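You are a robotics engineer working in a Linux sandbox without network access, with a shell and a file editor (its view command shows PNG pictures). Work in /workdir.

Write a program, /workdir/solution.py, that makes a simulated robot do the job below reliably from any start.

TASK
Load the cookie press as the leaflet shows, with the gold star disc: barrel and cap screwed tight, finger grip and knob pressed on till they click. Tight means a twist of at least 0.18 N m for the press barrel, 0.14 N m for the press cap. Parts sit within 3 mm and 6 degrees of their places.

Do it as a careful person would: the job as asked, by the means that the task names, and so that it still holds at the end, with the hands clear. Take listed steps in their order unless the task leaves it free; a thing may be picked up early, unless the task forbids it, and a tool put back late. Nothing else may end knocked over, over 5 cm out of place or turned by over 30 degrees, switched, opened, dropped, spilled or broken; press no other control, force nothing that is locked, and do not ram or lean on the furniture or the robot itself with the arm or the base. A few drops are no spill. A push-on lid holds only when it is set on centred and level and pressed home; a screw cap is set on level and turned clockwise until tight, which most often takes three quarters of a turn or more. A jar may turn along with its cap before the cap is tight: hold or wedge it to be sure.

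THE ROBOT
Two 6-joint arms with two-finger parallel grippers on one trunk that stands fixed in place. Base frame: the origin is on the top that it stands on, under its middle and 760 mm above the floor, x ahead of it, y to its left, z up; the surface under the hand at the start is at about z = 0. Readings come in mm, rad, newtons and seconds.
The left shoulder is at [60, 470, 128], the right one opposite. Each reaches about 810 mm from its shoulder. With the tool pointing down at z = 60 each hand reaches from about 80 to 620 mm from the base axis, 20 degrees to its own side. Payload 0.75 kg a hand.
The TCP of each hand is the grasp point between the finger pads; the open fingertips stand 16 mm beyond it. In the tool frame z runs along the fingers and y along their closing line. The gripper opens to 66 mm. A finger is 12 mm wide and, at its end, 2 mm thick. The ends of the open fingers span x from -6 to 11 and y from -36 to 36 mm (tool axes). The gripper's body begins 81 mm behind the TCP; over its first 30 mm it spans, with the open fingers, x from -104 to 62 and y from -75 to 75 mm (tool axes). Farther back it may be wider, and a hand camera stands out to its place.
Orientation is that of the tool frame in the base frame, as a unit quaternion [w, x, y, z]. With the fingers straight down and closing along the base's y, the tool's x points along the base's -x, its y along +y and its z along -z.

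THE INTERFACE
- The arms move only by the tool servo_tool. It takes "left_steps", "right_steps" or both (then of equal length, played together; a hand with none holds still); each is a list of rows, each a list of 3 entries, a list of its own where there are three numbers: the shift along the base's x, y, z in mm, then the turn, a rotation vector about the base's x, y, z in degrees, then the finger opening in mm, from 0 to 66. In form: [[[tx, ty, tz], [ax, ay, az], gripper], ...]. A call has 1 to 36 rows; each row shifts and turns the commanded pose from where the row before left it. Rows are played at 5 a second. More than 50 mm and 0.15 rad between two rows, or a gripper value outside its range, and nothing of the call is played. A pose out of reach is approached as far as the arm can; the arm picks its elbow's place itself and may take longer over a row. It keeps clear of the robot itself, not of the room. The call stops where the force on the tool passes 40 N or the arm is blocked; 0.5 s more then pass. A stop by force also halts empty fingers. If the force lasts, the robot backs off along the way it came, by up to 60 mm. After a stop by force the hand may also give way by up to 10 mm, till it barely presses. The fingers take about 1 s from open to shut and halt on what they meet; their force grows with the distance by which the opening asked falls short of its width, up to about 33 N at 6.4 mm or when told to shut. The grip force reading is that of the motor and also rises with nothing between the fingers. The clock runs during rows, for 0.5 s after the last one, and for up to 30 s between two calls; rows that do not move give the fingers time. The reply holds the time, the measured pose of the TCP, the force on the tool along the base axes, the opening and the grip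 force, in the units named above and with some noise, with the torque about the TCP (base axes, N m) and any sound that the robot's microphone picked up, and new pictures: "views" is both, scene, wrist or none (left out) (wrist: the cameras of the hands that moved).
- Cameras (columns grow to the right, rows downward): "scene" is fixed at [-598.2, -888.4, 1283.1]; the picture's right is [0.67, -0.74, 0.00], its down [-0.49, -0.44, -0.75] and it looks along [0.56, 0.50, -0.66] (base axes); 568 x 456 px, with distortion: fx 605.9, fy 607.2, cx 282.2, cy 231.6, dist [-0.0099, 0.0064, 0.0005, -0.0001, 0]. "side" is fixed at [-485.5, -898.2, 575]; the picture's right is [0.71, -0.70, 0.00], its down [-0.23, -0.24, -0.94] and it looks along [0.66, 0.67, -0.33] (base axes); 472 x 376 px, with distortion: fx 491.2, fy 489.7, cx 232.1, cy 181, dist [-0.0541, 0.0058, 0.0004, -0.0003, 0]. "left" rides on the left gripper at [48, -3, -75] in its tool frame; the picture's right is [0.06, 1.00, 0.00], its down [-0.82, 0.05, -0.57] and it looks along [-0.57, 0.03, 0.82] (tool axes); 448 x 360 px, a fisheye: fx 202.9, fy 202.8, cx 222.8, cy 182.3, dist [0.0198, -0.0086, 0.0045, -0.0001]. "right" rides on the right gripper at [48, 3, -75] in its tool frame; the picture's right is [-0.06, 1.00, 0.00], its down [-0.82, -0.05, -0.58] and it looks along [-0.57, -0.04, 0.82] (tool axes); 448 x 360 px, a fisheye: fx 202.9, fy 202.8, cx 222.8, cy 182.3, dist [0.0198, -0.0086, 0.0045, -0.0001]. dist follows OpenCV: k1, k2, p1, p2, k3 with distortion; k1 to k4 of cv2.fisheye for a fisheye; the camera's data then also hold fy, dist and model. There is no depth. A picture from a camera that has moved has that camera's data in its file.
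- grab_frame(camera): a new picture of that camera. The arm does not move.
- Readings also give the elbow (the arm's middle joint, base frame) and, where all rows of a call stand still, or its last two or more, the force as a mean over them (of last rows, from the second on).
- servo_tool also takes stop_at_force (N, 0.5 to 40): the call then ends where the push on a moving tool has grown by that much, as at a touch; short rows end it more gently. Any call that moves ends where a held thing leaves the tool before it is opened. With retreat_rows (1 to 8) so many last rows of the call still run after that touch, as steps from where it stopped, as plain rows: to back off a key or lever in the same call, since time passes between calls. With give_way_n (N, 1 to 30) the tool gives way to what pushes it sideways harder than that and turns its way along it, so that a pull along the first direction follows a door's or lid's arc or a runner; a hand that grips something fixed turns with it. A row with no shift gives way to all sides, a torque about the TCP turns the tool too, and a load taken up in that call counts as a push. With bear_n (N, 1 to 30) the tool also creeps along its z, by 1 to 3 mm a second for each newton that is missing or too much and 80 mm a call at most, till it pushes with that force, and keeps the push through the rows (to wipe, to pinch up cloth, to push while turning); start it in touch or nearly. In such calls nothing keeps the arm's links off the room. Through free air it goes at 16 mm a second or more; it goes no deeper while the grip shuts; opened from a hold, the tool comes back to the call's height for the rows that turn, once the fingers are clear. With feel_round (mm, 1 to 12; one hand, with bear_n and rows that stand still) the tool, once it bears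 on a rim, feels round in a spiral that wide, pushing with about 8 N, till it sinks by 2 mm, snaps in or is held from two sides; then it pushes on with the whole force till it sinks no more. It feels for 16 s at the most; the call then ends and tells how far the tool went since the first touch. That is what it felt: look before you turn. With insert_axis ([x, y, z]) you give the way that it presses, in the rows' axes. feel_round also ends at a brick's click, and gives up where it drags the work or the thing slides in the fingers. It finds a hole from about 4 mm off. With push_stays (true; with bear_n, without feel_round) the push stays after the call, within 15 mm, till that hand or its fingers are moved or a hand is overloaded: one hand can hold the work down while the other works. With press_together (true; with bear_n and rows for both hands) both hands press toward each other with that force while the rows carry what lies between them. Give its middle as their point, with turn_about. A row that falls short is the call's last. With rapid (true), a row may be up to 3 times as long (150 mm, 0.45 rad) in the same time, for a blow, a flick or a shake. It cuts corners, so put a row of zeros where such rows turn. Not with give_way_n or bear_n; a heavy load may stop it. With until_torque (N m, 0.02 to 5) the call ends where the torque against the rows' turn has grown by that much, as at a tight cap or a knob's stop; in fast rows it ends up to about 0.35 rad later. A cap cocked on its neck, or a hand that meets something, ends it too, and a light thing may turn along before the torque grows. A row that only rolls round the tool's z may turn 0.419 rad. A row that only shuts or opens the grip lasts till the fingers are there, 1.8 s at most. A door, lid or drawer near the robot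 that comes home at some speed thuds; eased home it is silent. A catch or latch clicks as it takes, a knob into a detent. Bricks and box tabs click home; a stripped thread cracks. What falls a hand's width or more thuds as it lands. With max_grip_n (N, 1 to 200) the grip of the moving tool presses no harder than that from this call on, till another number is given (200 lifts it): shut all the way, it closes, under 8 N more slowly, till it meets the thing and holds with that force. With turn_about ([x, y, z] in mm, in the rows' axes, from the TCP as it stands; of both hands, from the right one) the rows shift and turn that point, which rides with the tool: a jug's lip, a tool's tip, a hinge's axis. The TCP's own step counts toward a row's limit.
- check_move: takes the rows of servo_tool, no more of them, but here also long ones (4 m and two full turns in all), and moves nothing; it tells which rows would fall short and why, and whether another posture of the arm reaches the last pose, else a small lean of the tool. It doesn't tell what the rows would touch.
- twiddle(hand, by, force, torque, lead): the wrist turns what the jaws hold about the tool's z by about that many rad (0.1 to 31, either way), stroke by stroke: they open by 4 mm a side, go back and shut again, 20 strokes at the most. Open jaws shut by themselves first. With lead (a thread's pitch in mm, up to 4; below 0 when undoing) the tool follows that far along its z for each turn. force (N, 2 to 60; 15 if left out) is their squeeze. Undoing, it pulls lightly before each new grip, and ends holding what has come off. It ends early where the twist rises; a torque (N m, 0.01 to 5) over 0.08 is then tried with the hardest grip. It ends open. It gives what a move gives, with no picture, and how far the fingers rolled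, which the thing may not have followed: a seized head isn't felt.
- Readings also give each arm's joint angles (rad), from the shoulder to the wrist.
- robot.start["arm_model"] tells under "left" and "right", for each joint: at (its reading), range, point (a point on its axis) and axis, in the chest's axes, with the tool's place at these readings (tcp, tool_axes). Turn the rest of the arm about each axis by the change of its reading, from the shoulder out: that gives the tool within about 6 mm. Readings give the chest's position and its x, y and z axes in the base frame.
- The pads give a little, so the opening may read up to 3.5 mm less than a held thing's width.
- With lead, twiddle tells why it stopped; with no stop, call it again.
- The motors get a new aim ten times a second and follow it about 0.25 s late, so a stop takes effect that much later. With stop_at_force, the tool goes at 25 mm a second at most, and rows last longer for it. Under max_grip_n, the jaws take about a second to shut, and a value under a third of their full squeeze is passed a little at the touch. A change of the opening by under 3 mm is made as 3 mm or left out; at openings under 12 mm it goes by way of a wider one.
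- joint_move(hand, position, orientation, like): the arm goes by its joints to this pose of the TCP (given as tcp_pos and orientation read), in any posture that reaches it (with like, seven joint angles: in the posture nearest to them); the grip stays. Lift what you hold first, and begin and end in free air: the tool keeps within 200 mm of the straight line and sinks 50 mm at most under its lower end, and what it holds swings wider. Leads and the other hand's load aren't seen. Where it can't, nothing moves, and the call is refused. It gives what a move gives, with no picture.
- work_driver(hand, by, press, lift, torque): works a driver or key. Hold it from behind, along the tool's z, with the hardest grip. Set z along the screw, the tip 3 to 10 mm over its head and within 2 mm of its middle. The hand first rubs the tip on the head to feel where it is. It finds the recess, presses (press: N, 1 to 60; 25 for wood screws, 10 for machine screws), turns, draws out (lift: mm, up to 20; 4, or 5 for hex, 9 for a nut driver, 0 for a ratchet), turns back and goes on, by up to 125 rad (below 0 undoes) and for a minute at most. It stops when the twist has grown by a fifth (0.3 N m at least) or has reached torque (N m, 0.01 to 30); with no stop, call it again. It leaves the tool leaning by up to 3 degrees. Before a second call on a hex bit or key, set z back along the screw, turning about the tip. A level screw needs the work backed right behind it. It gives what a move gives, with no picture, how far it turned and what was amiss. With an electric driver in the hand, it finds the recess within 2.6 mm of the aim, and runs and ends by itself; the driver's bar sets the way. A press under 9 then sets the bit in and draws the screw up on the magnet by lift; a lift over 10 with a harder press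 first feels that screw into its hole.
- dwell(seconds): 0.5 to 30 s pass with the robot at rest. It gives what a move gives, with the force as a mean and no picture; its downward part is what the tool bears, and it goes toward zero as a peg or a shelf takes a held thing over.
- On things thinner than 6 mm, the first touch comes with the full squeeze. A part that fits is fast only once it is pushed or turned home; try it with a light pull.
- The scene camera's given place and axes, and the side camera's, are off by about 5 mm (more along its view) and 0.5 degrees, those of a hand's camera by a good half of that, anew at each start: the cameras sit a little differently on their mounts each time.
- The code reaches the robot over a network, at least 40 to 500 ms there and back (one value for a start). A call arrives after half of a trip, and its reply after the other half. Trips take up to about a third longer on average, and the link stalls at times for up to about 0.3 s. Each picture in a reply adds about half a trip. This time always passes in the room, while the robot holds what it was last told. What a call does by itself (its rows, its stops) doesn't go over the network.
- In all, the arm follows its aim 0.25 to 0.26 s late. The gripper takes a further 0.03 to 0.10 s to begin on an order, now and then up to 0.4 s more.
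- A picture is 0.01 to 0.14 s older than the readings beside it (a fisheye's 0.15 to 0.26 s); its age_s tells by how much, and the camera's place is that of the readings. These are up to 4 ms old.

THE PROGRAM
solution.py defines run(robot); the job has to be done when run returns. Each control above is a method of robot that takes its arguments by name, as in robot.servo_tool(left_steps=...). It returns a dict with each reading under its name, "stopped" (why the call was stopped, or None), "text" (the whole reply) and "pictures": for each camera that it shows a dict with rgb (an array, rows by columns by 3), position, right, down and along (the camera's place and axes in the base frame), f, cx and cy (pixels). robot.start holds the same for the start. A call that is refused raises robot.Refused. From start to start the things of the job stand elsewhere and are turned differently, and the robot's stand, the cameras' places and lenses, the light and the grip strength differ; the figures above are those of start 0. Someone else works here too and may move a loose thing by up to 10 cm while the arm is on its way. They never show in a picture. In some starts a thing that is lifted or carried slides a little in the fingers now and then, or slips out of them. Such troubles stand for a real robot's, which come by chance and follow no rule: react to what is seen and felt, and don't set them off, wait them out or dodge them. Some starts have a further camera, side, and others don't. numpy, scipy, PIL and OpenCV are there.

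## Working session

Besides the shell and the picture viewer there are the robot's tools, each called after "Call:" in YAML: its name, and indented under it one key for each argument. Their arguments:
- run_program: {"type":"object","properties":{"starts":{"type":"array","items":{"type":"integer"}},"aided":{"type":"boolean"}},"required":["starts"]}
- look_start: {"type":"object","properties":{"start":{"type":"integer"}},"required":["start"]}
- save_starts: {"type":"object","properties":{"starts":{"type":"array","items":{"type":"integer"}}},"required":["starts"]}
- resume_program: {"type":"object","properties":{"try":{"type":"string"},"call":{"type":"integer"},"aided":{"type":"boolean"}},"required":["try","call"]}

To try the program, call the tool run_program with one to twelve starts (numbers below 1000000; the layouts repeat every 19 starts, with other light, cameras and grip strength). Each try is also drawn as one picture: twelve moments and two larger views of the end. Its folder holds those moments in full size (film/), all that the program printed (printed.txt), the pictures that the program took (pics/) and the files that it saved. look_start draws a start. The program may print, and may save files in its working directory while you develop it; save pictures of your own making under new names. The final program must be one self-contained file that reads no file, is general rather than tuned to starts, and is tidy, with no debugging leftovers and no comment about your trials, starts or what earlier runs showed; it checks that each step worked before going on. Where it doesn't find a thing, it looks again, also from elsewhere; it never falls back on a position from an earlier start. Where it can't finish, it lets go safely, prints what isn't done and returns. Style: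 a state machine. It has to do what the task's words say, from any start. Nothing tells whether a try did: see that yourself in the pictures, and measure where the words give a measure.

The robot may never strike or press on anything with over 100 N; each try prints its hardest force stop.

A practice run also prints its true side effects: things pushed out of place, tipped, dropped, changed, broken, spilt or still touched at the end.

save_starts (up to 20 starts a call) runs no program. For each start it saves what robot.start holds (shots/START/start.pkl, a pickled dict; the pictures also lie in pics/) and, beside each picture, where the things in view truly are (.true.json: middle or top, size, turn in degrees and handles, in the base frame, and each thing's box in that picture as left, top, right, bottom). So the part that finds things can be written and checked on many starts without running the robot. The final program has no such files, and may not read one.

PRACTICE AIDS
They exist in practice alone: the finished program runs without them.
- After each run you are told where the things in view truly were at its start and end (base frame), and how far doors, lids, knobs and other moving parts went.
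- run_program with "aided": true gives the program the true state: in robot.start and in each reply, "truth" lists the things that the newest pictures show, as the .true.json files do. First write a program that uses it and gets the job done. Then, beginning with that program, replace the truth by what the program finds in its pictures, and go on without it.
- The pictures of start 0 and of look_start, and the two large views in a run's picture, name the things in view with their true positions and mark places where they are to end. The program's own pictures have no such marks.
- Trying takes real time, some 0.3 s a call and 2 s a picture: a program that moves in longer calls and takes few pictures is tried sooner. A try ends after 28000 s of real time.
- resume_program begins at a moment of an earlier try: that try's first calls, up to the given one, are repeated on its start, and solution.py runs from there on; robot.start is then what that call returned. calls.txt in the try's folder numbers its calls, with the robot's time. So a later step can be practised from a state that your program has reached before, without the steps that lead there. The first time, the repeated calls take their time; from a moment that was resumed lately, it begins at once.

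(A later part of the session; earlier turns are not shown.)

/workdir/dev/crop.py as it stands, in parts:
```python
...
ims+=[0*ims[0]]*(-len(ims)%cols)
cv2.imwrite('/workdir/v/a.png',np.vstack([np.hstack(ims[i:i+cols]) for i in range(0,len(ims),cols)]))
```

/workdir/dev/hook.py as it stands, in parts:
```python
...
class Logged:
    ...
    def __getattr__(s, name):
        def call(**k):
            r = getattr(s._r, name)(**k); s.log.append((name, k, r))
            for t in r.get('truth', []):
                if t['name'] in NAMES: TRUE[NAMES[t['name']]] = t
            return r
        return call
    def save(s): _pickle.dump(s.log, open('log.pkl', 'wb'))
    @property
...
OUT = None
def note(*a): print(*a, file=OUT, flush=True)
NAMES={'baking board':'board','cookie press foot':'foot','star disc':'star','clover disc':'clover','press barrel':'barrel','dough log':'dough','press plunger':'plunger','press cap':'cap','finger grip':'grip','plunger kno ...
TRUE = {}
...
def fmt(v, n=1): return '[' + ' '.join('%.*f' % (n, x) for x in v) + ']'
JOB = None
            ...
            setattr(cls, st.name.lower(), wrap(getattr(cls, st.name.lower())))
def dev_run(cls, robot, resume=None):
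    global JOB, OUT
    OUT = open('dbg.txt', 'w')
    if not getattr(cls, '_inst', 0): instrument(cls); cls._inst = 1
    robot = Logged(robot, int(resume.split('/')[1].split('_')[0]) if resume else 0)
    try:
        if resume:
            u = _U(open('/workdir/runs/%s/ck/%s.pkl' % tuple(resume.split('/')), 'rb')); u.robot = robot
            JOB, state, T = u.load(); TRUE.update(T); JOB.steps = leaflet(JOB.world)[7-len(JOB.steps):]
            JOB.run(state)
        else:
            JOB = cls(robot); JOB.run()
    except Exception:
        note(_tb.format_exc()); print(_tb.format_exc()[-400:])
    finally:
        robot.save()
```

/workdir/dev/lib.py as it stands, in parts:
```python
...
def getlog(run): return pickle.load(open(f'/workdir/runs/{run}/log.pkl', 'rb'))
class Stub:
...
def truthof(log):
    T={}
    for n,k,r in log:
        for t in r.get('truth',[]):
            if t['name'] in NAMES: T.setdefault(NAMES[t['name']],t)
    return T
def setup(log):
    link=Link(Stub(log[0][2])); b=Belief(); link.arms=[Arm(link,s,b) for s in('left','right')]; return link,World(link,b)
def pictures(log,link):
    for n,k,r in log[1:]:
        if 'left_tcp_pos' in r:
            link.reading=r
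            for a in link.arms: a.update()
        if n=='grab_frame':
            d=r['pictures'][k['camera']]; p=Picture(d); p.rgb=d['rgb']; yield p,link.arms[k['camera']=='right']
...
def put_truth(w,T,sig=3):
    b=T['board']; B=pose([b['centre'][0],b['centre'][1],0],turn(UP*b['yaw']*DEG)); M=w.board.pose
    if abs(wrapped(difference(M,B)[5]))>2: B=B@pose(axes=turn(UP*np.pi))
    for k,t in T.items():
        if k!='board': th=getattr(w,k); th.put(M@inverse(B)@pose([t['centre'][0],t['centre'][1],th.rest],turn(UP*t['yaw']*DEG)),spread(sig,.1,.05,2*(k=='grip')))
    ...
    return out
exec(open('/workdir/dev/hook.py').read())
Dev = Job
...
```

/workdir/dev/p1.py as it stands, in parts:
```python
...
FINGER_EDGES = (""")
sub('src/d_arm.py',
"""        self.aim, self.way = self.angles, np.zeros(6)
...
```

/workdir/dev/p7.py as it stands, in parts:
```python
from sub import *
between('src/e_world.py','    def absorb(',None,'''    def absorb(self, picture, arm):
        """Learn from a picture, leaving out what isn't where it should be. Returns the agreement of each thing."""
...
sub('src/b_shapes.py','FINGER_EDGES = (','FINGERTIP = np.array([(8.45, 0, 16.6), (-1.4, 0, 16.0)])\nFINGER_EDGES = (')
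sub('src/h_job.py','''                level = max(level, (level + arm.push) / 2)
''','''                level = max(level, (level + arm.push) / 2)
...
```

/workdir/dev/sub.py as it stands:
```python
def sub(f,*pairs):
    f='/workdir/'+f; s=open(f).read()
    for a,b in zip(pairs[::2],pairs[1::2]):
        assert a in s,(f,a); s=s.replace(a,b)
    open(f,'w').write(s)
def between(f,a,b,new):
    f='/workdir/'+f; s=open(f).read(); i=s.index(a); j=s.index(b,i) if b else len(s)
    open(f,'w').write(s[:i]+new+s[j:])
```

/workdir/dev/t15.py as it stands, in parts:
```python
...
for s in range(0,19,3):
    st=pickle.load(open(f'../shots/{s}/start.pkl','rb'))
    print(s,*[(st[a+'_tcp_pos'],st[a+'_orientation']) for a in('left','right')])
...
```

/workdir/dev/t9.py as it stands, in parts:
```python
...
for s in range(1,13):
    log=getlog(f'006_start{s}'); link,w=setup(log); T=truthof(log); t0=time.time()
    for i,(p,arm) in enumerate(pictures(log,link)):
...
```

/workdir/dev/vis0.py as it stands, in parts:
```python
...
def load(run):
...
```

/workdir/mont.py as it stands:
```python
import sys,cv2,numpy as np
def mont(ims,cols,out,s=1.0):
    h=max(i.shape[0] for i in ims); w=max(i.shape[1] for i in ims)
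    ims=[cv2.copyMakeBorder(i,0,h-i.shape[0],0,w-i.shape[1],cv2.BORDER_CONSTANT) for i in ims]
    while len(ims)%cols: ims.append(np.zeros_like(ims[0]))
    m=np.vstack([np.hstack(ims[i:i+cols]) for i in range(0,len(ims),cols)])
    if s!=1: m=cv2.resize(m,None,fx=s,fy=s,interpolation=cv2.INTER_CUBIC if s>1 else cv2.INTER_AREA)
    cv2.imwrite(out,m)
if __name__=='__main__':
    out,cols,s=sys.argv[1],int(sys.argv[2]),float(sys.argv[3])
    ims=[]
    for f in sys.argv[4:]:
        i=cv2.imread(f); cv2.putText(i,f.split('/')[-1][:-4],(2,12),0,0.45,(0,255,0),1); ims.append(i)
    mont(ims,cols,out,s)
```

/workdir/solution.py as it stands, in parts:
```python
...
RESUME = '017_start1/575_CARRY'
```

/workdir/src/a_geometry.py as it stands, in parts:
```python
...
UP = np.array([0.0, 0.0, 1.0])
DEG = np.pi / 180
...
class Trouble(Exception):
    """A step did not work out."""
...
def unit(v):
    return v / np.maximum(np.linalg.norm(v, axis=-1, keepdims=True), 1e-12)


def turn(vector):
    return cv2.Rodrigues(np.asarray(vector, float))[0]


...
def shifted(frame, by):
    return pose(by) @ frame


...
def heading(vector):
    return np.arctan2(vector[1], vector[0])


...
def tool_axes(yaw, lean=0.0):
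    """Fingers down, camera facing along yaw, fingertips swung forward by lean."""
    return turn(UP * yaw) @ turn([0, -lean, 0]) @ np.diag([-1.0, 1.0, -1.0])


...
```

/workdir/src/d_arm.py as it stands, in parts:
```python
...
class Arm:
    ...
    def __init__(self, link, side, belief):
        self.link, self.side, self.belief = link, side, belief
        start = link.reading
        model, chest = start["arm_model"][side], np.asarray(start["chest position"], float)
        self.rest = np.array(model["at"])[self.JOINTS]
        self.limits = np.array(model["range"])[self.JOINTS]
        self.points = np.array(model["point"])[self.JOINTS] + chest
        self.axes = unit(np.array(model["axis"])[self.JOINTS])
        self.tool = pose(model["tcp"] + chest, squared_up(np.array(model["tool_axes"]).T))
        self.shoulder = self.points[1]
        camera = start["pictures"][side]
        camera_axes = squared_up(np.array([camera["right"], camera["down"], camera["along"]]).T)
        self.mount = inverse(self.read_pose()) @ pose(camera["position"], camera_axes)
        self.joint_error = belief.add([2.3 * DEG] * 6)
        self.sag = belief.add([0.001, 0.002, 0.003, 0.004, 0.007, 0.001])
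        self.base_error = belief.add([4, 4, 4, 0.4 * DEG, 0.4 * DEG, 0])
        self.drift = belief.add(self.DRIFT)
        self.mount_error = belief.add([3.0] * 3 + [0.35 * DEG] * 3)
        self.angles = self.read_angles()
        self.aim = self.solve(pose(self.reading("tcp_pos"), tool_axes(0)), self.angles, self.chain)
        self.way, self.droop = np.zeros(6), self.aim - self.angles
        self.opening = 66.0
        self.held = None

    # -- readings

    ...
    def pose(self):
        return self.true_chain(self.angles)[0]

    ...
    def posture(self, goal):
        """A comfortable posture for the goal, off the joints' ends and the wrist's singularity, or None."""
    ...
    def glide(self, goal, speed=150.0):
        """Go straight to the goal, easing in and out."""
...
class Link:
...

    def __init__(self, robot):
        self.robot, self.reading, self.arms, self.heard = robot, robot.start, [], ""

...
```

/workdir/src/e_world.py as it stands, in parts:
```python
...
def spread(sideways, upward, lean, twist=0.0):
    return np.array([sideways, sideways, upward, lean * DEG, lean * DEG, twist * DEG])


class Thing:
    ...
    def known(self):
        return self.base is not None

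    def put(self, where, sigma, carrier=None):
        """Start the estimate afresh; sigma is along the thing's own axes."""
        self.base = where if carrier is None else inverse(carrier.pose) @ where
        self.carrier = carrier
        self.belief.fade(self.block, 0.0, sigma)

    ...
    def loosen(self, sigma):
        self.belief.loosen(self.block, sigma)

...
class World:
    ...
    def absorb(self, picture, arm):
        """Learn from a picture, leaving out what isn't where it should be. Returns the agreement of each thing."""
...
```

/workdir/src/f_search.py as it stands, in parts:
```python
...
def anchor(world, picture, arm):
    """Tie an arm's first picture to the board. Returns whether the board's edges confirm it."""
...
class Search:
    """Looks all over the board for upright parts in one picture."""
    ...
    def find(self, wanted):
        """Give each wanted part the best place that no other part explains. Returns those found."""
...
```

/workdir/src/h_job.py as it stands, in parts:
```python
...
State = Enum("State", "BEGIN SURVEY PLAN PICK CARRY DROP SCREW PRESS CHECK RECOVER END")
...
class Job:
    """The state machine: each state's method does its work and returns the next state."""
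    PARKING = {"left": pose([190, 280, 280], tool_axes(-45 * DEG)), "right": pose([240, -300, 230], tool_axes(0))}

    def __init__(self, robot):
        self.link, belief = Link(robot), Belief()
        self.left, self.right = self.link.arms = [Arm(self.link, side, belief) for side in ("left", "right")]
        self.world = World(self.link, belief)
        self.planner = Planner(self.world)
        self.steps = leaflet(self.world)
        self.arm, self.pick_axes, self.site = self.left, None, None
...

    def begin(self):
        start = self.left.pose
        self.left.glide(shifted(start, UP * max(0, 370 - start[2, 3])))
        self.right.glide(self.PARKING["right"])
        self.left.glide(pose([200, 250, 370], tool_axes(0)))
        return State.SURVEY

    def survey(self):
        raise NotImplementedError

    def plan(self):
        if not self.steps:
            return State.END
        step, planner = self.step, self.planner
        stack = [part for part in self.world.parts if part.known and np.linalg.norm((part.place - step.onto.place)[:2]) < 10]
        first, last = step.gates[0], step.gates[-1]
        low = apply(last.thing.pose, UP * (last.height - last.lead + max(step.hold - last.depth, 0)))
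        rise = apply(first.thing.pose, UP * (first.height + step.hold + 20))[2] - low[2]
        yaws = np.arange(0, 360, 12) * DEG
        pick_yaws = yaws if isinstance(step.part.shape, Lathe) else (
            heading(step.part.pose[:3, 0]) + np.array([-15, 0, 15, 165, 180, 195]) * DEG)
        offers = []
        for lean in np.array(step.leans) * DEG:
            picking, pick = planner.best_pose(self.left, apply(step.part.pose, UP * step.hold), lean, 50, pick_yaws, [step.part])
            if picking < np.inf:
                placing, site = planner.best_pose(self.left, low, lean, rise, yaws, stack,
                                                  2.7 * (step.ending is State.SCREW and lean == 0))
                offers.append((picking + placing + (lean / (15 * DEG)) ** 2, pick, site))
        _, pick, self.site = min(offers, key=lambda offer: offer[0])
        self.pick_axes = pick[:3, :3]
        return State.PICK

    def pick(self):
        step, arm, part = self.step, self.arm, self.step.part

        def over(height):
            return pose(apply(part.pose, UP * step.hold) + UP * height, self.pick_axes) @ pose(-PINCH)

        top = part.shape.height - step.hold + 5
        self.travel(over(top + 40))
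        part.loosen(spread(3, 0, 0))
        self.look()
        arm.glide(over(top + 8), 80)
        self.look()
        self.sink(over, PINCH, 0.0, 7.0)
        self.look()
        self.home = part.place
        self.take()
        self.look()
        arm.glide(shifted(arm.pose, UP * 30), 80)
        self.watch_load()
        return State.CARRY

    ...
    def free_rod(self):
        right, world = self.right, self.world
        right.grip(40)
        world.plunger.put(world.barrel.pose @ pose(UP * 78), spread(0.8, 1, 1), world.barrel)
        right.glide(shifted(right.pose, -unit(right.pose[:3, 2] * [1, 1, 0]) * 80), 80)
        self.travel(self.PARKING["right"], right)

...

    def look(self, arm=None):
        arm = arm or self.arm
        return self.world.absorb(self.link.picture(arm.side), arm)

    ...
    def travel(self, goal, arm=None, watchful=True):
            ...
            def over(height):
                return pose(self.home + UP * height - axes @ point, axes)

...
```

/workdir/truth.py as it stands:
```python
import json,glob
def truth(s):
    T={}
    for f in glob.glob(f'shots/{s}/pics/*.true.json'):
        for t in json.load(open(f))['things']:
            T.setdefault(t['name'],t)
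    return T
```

```bash
cd /workdir; grep -n "look" runs/017_start1/dbg.txt | sed 's/  */ /g; s/\.0 / /g; s/ a-1.00//; s/(true[^)]*)//g' | cut -c1-150 | head -90; python3 - <<'E'
import json,glob,numpy as np
from truth import truth
for s in range(19):
    T=truth(s)
    o=[]
    for k,t in T.items():
        c=t.get('centre') or t.get('top'); sz=t.get('size')
        top=t['foot_top_z'][1] if 'foot_top_z' in t else None
        if top and top>150 and c[0]<520 and abs(c[1])<600: o.append('%s %d,%d r%d top %d'%(k,c[0],c[1],max(sz[:2])/2,top))
    print(s,'; '.join(o))
E
```

```text
7:5 look star [137.1 157.4 20.0] t0 a0.97  
9:7 look star [135.9 155.7 20.0] t0 a0.85  
13:9 look star [134.5 155.4 20.0] t0 a0.97  
15:11 look star [134.4 155.3 20.0] t0 a0.93  
19:15 look star [134.4 155.4 20.0] t0 a0.90  
21:17 look star [134.6 155 19.9] t0.2 a0.96  foot [212 64.7 11.9] t0 a0.89  rel [3.2 0 12.9 -0.5 0.1]
23:19 look star [134 157.5 48.8] t0.2 a0.97  foot [211.9 64.7 11.9] t0 a0.83  rel [3.2 0 12.9 -0.7 0.1]
26:21 look star [154.2 120.8 58.4] t0.5 a0.96  foot [211.9 64.7 11.9] t0 a0.72  rel [3.2 -0 12.7 -0.9 0.4]
28:23 look star [176.8 83.4 70.9] t1.1 a0.99  foot [211.8 64.7 11.9] t0 a0.84  rel [3.3 -0 12 -0.7 0.8]
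30:25 look star [212.6 64.2 67.7] t0.9 a0.71  foot [211.9 64.7 11.9] t0 a0.82  rel [3.5 -0.1 12.2 -0.7 0.9]
31:26 look star [212.5 64.3 67.6] t0.8 a0.74  foot [212 64.5 11.9] t0 a0.84  rel [3.7 -0.1 12.3 -0.4 0.7]
33:28 look star [212.5 64.1 56.4] t0.4 a0.79  foot [212 64.4 11.9] t0 a0.85  rel [3.9 -0.1 12 -0.3 0.8]
37:32 look star [211.3 65.4 48.5] t0.2 a0.78  foot [212 64.4 11.9] t0 a0.84  rel [4.1 -0.1 11.9 -0.1 0.9]
51:44 look star [211.7 64.5 25.2] t0.5 a0.90  foot [211.9 64.2 11.9] t0 a0.80  
56:47 look barrel [275 189 12.0] t0 a0.77  
58:49 look barrel [275.1 189.1 12.0] t0 a0.74  
70:61 look barrel [275.1 189.2 12.0] t0 a0.82  
72:63 look barrel [274.5 188.7 12.4] t0.5 a0.80  foot [212 63.9 11.9] t0 a0.91  rel [2 -0 69.3 0.4 0.1]
74:65 look barrel [273.7 188.9 38.7] t0.6 a0.78  foot [212 63.9 11.9] t0 a0.69  rel [1.9 -0 69.3 0.5 0.0]
77:67 look barrel [253.4 152.6 54.7] t0.3 a0.85  foot [212 63.9 11.9] t0 a0.64  rel [2 0.2 69.3 0.5 -0.3]
79:69 look barrel [231 114.2 69.3] t0.3 a0.91  foot [212 63.9 11.9] t0.1 a0.63  rel [2 0.1 69.1 0.6 -0.4]
81:71 look barrel [210.9 63.7 68.1] t0.4 a0.70  foot [212.1 63.9 11.9] t0.1 a0.78  rel [2.1 0.3 69.2 0.5 -0.3]
82:72 look barrel [210.9 63.6 67.9] t0.3 a0.70  foot [212.9 64 11.9] t0.1 a0.85  rel [2.1 0.3 69.3 0.5 -0.1]
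84:74 look barrel [213.4 64.2 57.8] t0.3 a0.76  foot [212.8 64 12.0] t0 a0.65  rel [2.1 0.3 69.4 0.5 -0.1]
90:80 look barrel [211.6 63.8 43.2] t0.3 a0.82  foot [212.7 64 11.9] t0 a0.74  rel [2.1 0.2 69.4 0.5 -0.2]
106:95 look barrel [212.8 62.2 30.2] t0.3 a0.66  foot [212.8 63.9 12.0] t0 a0.79  rel [2.1 0.2 69.5 0.4 -0.2]
122:111 look barrel [210.6 63.3 27.7] t0.1 a0.54  foot [209.9 64 12.0] t0.1 a0.81  
124:115 look barrel [210.4 62.9 27.8] t0.2 a0.74  foot [209.8 64 12.0] t0.1 a0.71  
146:137 look barrel [211.1 64.1 26.4] t0.4 a0.80  foot [210.7 63.5 12.0] t0.1 a0.78  
148:141 look barrel [210.9 63.5 26.7] t0.5 a0.62  foot [210.6 63.4 12.0] t0.1 a0.81  
171:163 look barrel [206.2 67 26.0] t0.6 a0.75  foot [207.1 66 12.0] t0.1 a0.76  
176:166 look dough [234.6 269 12.0] t0 a0.81  
178:168 look dough [234.7 268.9 12.0] t0 a0.77  
187:177 look dough [234.7 268.9 11.9] t0 a0.69  
189:179 look dough [233.4 267.4 8.2] t2.4 a0.71  barrel [206.3 67 26.0] t0.7  rel [1.8 -1.3 75.2 -1.7 0.9]
191:181 look dough [232.8 267.9 37.0] t2.2 a0.64  barrel [206.2 66.9 26.0] t0.7  rel [1.8 -1.4 75.5 -1.7 1.0]
194:183 look dough [223.3 229.3 79.4] t2.1 a0.63  barrel [206.2 66.9 26.0] t0.7  rel [1.6 -1.3 75.5 -1.7 1.0]
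196:185 look dough [216.4 189 127.7] t0.9 a0.58  barrel [206.3 67 25.8] t0.6 a0.57  rel [1.5 -1.3 75.5 -1.9 1.1]
198:187 look dough [207 149.1 168.5] t0.4 a0.82  barrel [206.3 67 25.9] t0.6 a0.77  rel [1.4 -1.2 76.1 -2 1.2]
200:189 look dough [208.4 108.7 170.9] t0.5 a0.62  barrel [206.2 66.9 25.9] t0.6 a0.77  rel [1.3 -1.2 76.6 -2.2 1.3]
202:191 look dough [206.3 63.5 168.7] t1.3 a0.62  barrel [206.2 67 25.9] t0.6 a0.71  rel [1.3 -1.1 77.2 -2.5 1.4]
203:192 look dough [206.4 63.4 168.2] t1.7 a0.70  barrel [206.2 67.2 25.9] t0.6 a0.67  rel [1.2 -1 77.8 -2.9 1.5]
205:194 look dough [208.2 65.8 155.2] t0.2 a0.56  barrel [206.2 67.1 25.9] t0.6 a0.67  rel [1.3 -1 77.9 -3 1.6]
211:200 look dough [205.6 66.6 144.9] t0.3 a0.62  barrel [206.1 67.2 25.9] t0.6 a0.67  rel [1.4 -1.1 77.9 -3.1 1.6]
248:235 look dough [206.2 67.5 24.6] t2 a1.00  barrel [206 67.8 25.9] t0.6 a0.69  
252:237 look plunger [308.2 -48.8 12.1] t0.1 a0.96  
254:239 look plunger [308.2 -48.8 12.1] t0.1 a0.90  
268:253 look plunger [308.2 -48.7 12.1] t0.1 a0.89  
270:255 look plunger [308.2 -48.7 12.6] t0.6 a0.89  barrel [206 67.8 25.9] t0.6  rel [14.6 0.2 76 -10.3 -0.2]
272:257 look plunger [307.7 -47.5 39.6] t0.3 a0.94  barrel [206 67.8 25.9] t0.6  rel [14.7 0.1 75.6 -10 -0.2]
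275:259 look plunger [296.3 -22 82.1] t0.6 a0.93  barrel [206 67.8 25.9] t0.6  rel [14.8 0.1 75.6 -10 -0.2]
277:261 look plunger [277.3 3.3 127.0] t0.6 a0.89  barrel [206 67.5 25.9] t0.6 a0.50  rel [14.8 0.2 75.8 -10.2 -0.2]
279:263 look plunger [267.9 23.2 172.8] t0.5 a0.94  barrel [206.2 67.6 25.9] t0.6 a0.47  rel [14.9 0.1 75.7 -10.2 -0.2]
281:265 look plunger [234 48.1 173.8] t0.1 a0.88  barrel [206.2 67.6 25.8] t0.6 a0.73  rel [15 0.1 75.7 -10.2 -0.1]
283:267 look plunger [206.8 67.1 169.5] t0.4 a0.89  barrel [206.2 67.7 25.8] t0.6 a0.74  rel [15.2 -0 75.6 -10.2 -0.1]
284:268 look plunger [206.7 67.2 169.4] t0.5 a0.93  barrel [206.4 67.5 25.8] t0.6 a0.77  rel [15.3 -0.1 75.5 -10.2 -0.1]
286:270 look plunger [205.9 67.8 157.5] t0.1 a0.90  barrel [206.3 67.6 25.8] t0.6 a0.77  rel [15.3 -0.1 75.4 -10.2 -0.0]
294:278 look plunger [207.3 66.3 145.3] t0.6 a0.92  barrel [206.2 67.8 25.8] t0.7 a0.75  rel [15.3 -0.1 75.3 -10.2 -0.0]
317:299 look plunger [206.2 67 106.9] t0.5 a0.92  barrel [206.2 67.7 25.8] t0.7 a0.67  
322:302 look cap [178 -52.4 12.0] t0 a0.79  
324:304 look cap [178 -52.4 12.0] t0 a0.77  
332:312 look cap [178 -52.4 12.0] t0 a0.77  
334:314 look cap [178.3 -51.9 12.3] t0 a0.79  barrel [206.1 67.6 25.8] t0.7  rel [2.8 0.2 31.9 0.5 -0.1]
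336:316 look cap [176 -50.5 33.9] t0.4 a0.74  barrel [206.1 67.6 25.8] t0.7  rel [2.7 0.2 32.2 0.8 -0.1]
339:318 look cap [176.7 -53.2 87.0] t0.5 a0.80  barrel [206 67.6 25.8] t0.7 a0.37  rel [2.7 0.2 32.5 1.3 -0.2]
341:320 look cap [174.5 -22.3 135.1] t0.9 a0.80  barrel [206.1 67.4 25.7] t0.6 a0.85  rel [2.7 0.2 32.7 1.6 -0.2]
343:322 look cap [175.2 6.2 188.8] t0.6 a0.83  barrel [206.2 67.3 25.7] t0.6 a0.81  rel [2.6 0.2 33.1 1.8 -0.2]
345:324 look cap [175.3 36.4 246.8] t1 a0.72  barrel [206.1 67.3 25.7] t0.6 a0.77  rel [2.6 0.2 32.9 1.9 -0.4]
347:326 look cap [206.9 67.6 245.8] t1 a0.85  barrel [206.2 67.2 25.7] t0.6 a0.79  rel [2.7 0.2 33 2.1 -0.5]
348:327 look cap [206.9 67.6 245.8] t1.1 a0.85  barrel [206.3 67.1 25.7] t0.6 a0.95  rel [2.7 0.2 33.1 2.2 -0.5]
350:329 look cap [205.3 66.3 213.4] t0.3 a0.81  barrel [206.4 67 25.7] t0.5 a0.97  rel [2.6 0.2 33.1 2.3 -0.4]
356:335 look cap [205.5 65.6 201.4] t0 a0.84  barrel [206.4 67 25.7] t0.5 a0.90  rel [2.6 0.2 33.1 2.2 -0.4]
373:352 look cap [206.2 65.4 157.9] t0.2 a0.78  barrel [206.4 67 25.6] t0.5  rel [2.6 0.2 33 2.3 -0.3]
378:357 look cap [206.8 66.3 145.1] t0.6 a0.82  barrel [206.4 67 25.6] t0.5 a0.08  LOW barrel 0.08 rel [2.6 0.2 33 2.3 -0.4]
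394:372 look cap [206.6 66.6 132.7] t0.2 a0.76  barrel [206.5 67.1 25.6] t0.5  rel [2.5 0.1 33 2.3 -0.3]
413:391 look cap [205.3 70.9 130.9] t1.7 a0.85  barrel [206 71.7 25.7] t0.5 a0.69  
415:395 look cap [205.5 71 131.3] t1.6 a0.86  barrel [205.7 71.7 25.7] t0.5 a0.09  LOW barrel 0.09 
433:413 look cap [204.8 71.5 129.8] t1.2 a0.88  barrel [205.4 71.6 25.7] t0.5 a0.71  
435:417 look cap [204.9 71.8 130.0] t1.3 a0.78  barrel [205.2 71.9 25.7] t0.5 a0.19  LOW barrel 0.19 
458:439 look cap [203.7 75.1 127.6] t1.2 a0.85  barrel [203.8 76.3 25.7] t0.5  
464:443 look grip [316.1 77.7 11.9] t0 a0.84  
466:445 look grip [316.1 77.8 11.9] t0 a0.68  
472:451 look grip [316.1 77.9 12.0] t0 a0.66  
474:453 look grip [316 78.2 12.5] t0.2 a0.80  cap [203.6 75.1 127.6] t1.2  rel [4.8 0.1 18.1 -19.5 -0.0]
476:455 look grip [314.9 79.6 39.9] t1.2 a0.87  cap [203.5 75.1 127.6] t1.2  rel [4.9 0.2 17.6 -19.6 0.2]
479:457 look grip [307.9 80.1 104.3] t1.1 a0.93  cap [203.5 75.2 128.0] t1.3 a0.95  rel [5 0 17.7 -19.8 0.0]
481:459 look grip [295.6 75.2 176.6] t1.4 a0.88  cap [203.3 75.2 128.5] t0.4 a0.87  rel [5 0 17.6 -19.8 -0.0]
483:461 look grip [287.6 72.4 241.6] t0.6 a0.93  cap [203.3 75.2 128.6] t0.3 a0.94  rel [5.1 0.1 17.7 -19.9 -0.0]
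485:463 look grip [245.8 75.7 245.8] t0.1 a0.93  cap [203.4 75.1 128.5] t0.3 a0.90  rel [5.2 -0 17.8 -19.8 0.2]
487:465 look grip [203.2 74.5 240.5] t0.3 a0.89  cap [203.4 75.1 128.5] t0.3 a0.76  rel [5.1 -0 18 -19.8 0.3]
0 bottle stopper 402,380 r17 top 318; glass water bottle 402,380 r43 top 305
1 bottle stopper 307,450 r17 top 318; glass water bottle 307,450 r43 top 305; beach stone 451,433 r27 top 191
2 bottle stopper 354,442 r17 top 318
3 bottle stopper 308,406 r17 top 318; glass water bottle 308,406 r43 top 305
4 bottle stopper 346,463 r17 top 318; glass water bottle 346,463 r43 top 305; beach stone 512,381 r26 top 199
5 bottle stopper 421,384 r17 top 318; glass water bottle 421,384 r43 top 305
6 bottle stopper 333,463 r17 top 318; beach stone 471,487 r27 top 201; glass water bottle 333,463 r43 top 305
7 bottle stopper 396,378 r17 top 318; glass water bottle 396,378 r43 top 305
8 beach stone 422,484 r27 top 191; glass water bottle 287,570 r43 top 281; glass globe vase 452,487 r123 top 245
9 bottle stopper 367,417 r17 top 318
10 bottle stopper 318,473 r17 top 318; glass water bottle 318,473 r43 top 305; beach stone 457,486 r27 top 201
11 
12 bottle stopper 349,454 r17 top 318; glass water bottle 349,454 r43 top 305; beach stone 488,415 r27 top 191
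13 bottle stopper 315,466 r17 top 318; glass water bottle 315,466 r43 top 305
14 bottle stopper 330,485 r17 top 318; beach stone 469,446 r27 top 191; glass water bottle 330,485 r43 top 305
15 bottle stopper 440,458 r17 top 318
16 bottle stopper 435,455 r17 top 318; glass water bottle 435,455 r43 top 305
17 bottle stopper 278,419 r17 top 318; beach stone 422,406 r27 top 191; glass water bottle 278,419 r43 top 305; glass globe vase 452,410 r123 top 245
18 bottle stopper 321,475 r17 top 318; glass water bottle 321,475 r43 top 305; beach stone 491,401 r26 top 199; glass globe vase 493,445 r123 top 245
```

```bash
cd /workdir/dev; cat > t24.py <<'E'
from lib import *
ims=[]
for s in (8,):
    log=getlog(f'006_start{s}'); link,w=setup(log); T=truthof(log)
    for i,(p,arm) in enumerate(pictures(log,link)):
        if i==0: anchor(w,p,arm); put_truth(w,T,5)
        if i==3: anchor(w,p,arm)
        ag=w.absorb(p,arm); print(i,{t.name:round(v,2) for t,v in ag.items() if t not in (1,-1)})
        if i<4: ims.append(cv2.resize((255*(p.rgb[...,::-1]/255.)**.8).astype('u1'),None,fx=1.5,fy=1.5,interpolation=cv2.INTER_CUBIC))
cv2.imwrite('/workdir/v/a.png',np.vstack([np.hstack(ims[:2]),np.hstack(ims[2:])]))
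E
python3 t24.py | sed 's/np.float64//g'
```

```text
0 {'board': (1.0), 'foot': (0.78), 'star disc': (0.9), 'other disc': (1.0), 'barrel': (0.93), 'dough': (0.92), 'plunger': (0.98), 'cap': (0.89), 'finger grip': (1.0), 'knob': (0.92)}
1 {'board': (0.99), 'foot': (0.67), 'star disc': (0.6), 'barrel': (0.81), 'dough': (1.0), 'plunger': (0.95), 'cap': (0.93), 'finger grip': (0.98), 'knob': (1.0)}
2 {'board': (1.0), 'foot': (0.53), 'star disc': (0.8), 'barrel': (0.73), 'dough': (0.98), 'plunger': (0.9), 'cap': (0.84), 'finger grip': (1.0)}
3 {'board': (1.0), 'foot': (0.62), 'barrel': (0.79), 'plunger': (0.9), 'cap': (0.86), 'finger grip': (0.98), 'knob': (0.97)}
4 {'board': (0.95), 'foot': (0.85), 'star disc': (0.93), 'barrel': (0.95), 'plunger': (0.82), 'cap': (0.89), 'finger grip': (0.94), 'knob': (1.0)}
```

View /workdir/v/a.png

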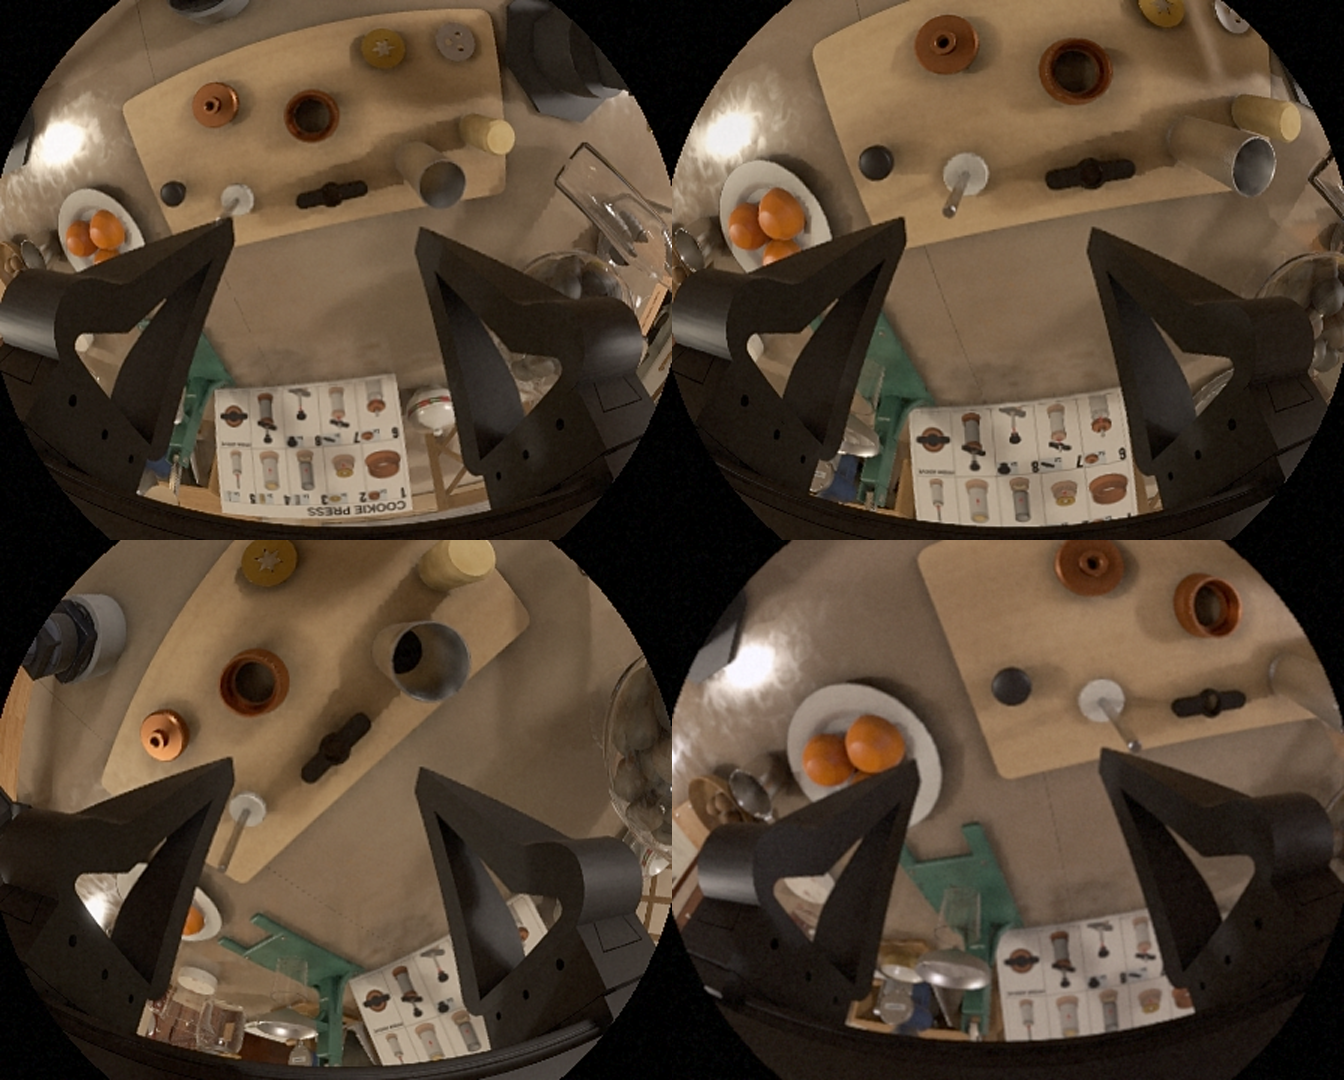

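```bash
cd /workdir; grep "==" runs/017_start1/dbg.txt | tail -2; cat > dev/p8.py <<'E'
from sub import *
sub('src/d_arm.py', "        self.held = None\n\n    # -- readings", "        self.held, self.anchored = None, False\n\n    # -- readings")
between('src/h_job.py', '    PARKING = {', '    def __init__(self, robot)', '''    FIRST_VIEWS = [(210, 130, 320), (230, 60, 280), (180, 200, 320), (270, 130, 280)]
    # Hands' places over the board: along it to the left, across it toward the robot, height, and turn in degrees.
    VIEWS = {"left": [(60, 10, 300, 0), (-30, 0, 235, 0), (130, 0, 240, 0), (20, 30, 260, -30), (100, -30, 260, 20),
                      (-60, 20, 210, -20), (170, 20, 260, -20), (60, 10, 240, 0)],
             "right": [(-250, 0, 230, 60), (-200, 0, 230, 0), (-220, 30, 260, 30)]}
    PARKING = {"left": (150, 10, 300, -20), "right": (-350, -20, 240, 30)}

''')
between('src/h_job.py', '    def begin(self)', '    def plan(self)', '''    def begin(self):
        """Bring the hands out of each other's way and find the board."""
        left, start = self.left, self.left.pose
        left.glide(shifted(start, UP * max(0, 370 - start[2, 3])))
        self.right.glide(pose([240, -300, 230], tool_axes(0)))
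        left.glide(pose([200, 250, 370], tool_axes(0)))
        for place in self.FIRST_VIEWS:
            left.glide(pose(place, tool_axes(0)))
            if anchor(self.world, self.link.picture("left"), left):
                return State.SURVEY
        raise Trouble("the board isn't in sight")

    def survey(self):
        """Look the board over until a second picture has confirmed the place of every loose part."""
        world = self.world
        unsure = [part for part in world.parts if part.carrier is None]
        for count, picture in enumerate(self.views(self.left)):
            agreement = world.absorb(picture, self.left)
            unsure = [part for part in unsure if agreement.get(part, 0) < 0.55]
            if count > 1 and not unsure:
                break
            for part in unsure:
                if part in agreement:
                    part.base = None
            Search(world, picture, self.left).find(unsure)
        for part in unsure:
            if part is not world.clover:
                raise Trouble(f"the {part.name} isn't in sight")
        if not self.right.anchored:
            self.right.anchored = any(anchor(world, picture, self.right) for picture in self.views(self.right))
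            self.park(self.right)
        return State.PLAN

''')
sub('src/h_job.py', '''    def look(self, arm=None):''', '''    def over_board(self, along, across, height, yaw):
        return self.world.board.pose @ pose([along, across, height], tool_axes((yaw - 90) * DEG))

    def views(self, arm):
        """Pictures of the board from one place after another."""
        for view in self.VIEWS[arm.side]:
            if arm.posture(self.over_board(*view)) is not None:
                self.travel(self.over_board(*view), arm)
                yield self.link.picture(arm.side)

    def park(self, arm):
        self.travel(self.over_board(*self.PARKING[arm.side]), arm)

    def expect(self, part):
        """Look, and make sure that the part is still where it was seen."""
        if self.look().get(part, 0) < 0.45:
            raise Trouble(f"the {part.name} isn't where it was")

    def look(self, arm=None):''',
'self.travel(self.PARKING["right"], right)', 'self.park(right)',
'''        part.loosen(spread(3, 0, 0))
        self.look()
        arm.glide(over(top + 8), 80)
        self.look()
''', '''        part.loosen(spread(3, 0, 0))
        self.expect(part)
        arm.glide(over(top + 8), 80)
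        self.expect(part)
''',
'''        if not self.steps:
            return State.END
''','''        if not self.steps:
            self.park(self.left)
            return State.END
''')
sub('src/e_world.py','''        return self.base is not None

''','''        return self.base is not None and (not isinstance(self.carrier, Thing) or self.carrier.known)

''')
E
cd dev; python3 p8.py; cat > e11.py <<'E'
def run(robot):
    dev_run(Job, robot, RESUME)
E
python3 - <<'E'
from sub import *
sub('dev/hook.py','''                if t['name'] in NAMES: TRUE[NAMES[t['name']]] = t
''','''                if t['name'] in NAMES:
                    k = NAMES[t['name']]; o = TRUE.get(k); TRUE[k] = t; th = getattr(JOB.world, k) if JOB else None
                    if o and th and th.carrier is None and np.linalg.norm(np.subtract(o['centre'], t['centre'])) > 12: note(s.n, 'MOVED', k, o['centre'], t['centre'], 'tilt', t['tilt'], 'hand', fmt(JOB.left.pose[:3, 3], 0))
''',
'''def dev_run(cls''','''def print(*a, **k):
    import builtins
    if 'file' not in k and JOB is not None: builtins.print(JOB.link.robot.n, 'SAYS', *a, file=OUT, flush=True); a = (JOB.link.robot.n,) + a
    builtins.print(*a, **k)
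def dev_run(cls''')
E
cat > t25.py <<'E'
from lib import *
from truth import truth
import os; os.chdir('/workdir')
for s in range(19):
    st=pickle.load(open(f'shots/{s}/start.pkl','rb')); J=Job(Stub(st)); T=truth(s)
    f=np.array(T['cookie press foot']['centre'][:2]); g=np.array(T['finger grip']['centre'][:2]); yaw=heading(g-f)+90*DEG
    J.world.board.put(pose(np.r_[f+unit(g-f)*20,0],turn(UP*yaw)),np.zeros(6))
    print(s,round(yaw/DEG),*[''.join('x' if a.posture(J.over_board(*v)) is not None else '.' for v in J.VIEWS[a.side]+[J.PARKING[a.side]]) for a in J.link.arms],end=' | ')
E
python3 t25.py; cd ..; ./build.sh e11
```

```text
== CHECK knob t 751 call 637 cpu 55
== PLAN  t 753 call 639 cpu 56
0 83 xxxxxxxxx xxxx | 1 99 xxxxxxxxx xxxx | 2 94 xxxxxxxxx xxxx | 3 94 xxxxxxxxx xxxx | 4 91 xxxxxxxxx xxxx | 5 80 xxxxxxxxx xxxx | 6 96 xxxxxxxxx xxxx | 7 83 x.xxx.xxx xxxx | 8 101 xxxxxxxxx xxxx | 9 88 xxxxxxxxx xxxx | 10 90 xxxxxxxxx xxxx | 11 87 xxxxxxxxx xxxx | 12 93 xxxxxxxxx xxxx | 13 95 xxxxxxxxx xxxx | 14 89 xxxxxxxxx xxxx | 15 81 xxxxxxxxx xxxx | 16 84 xxxxxxxxx xxxx | 17 100 xxxxxxxxx xxxx | 18 93 xxxxxxxxx xxxx | 1661 solution.py
```

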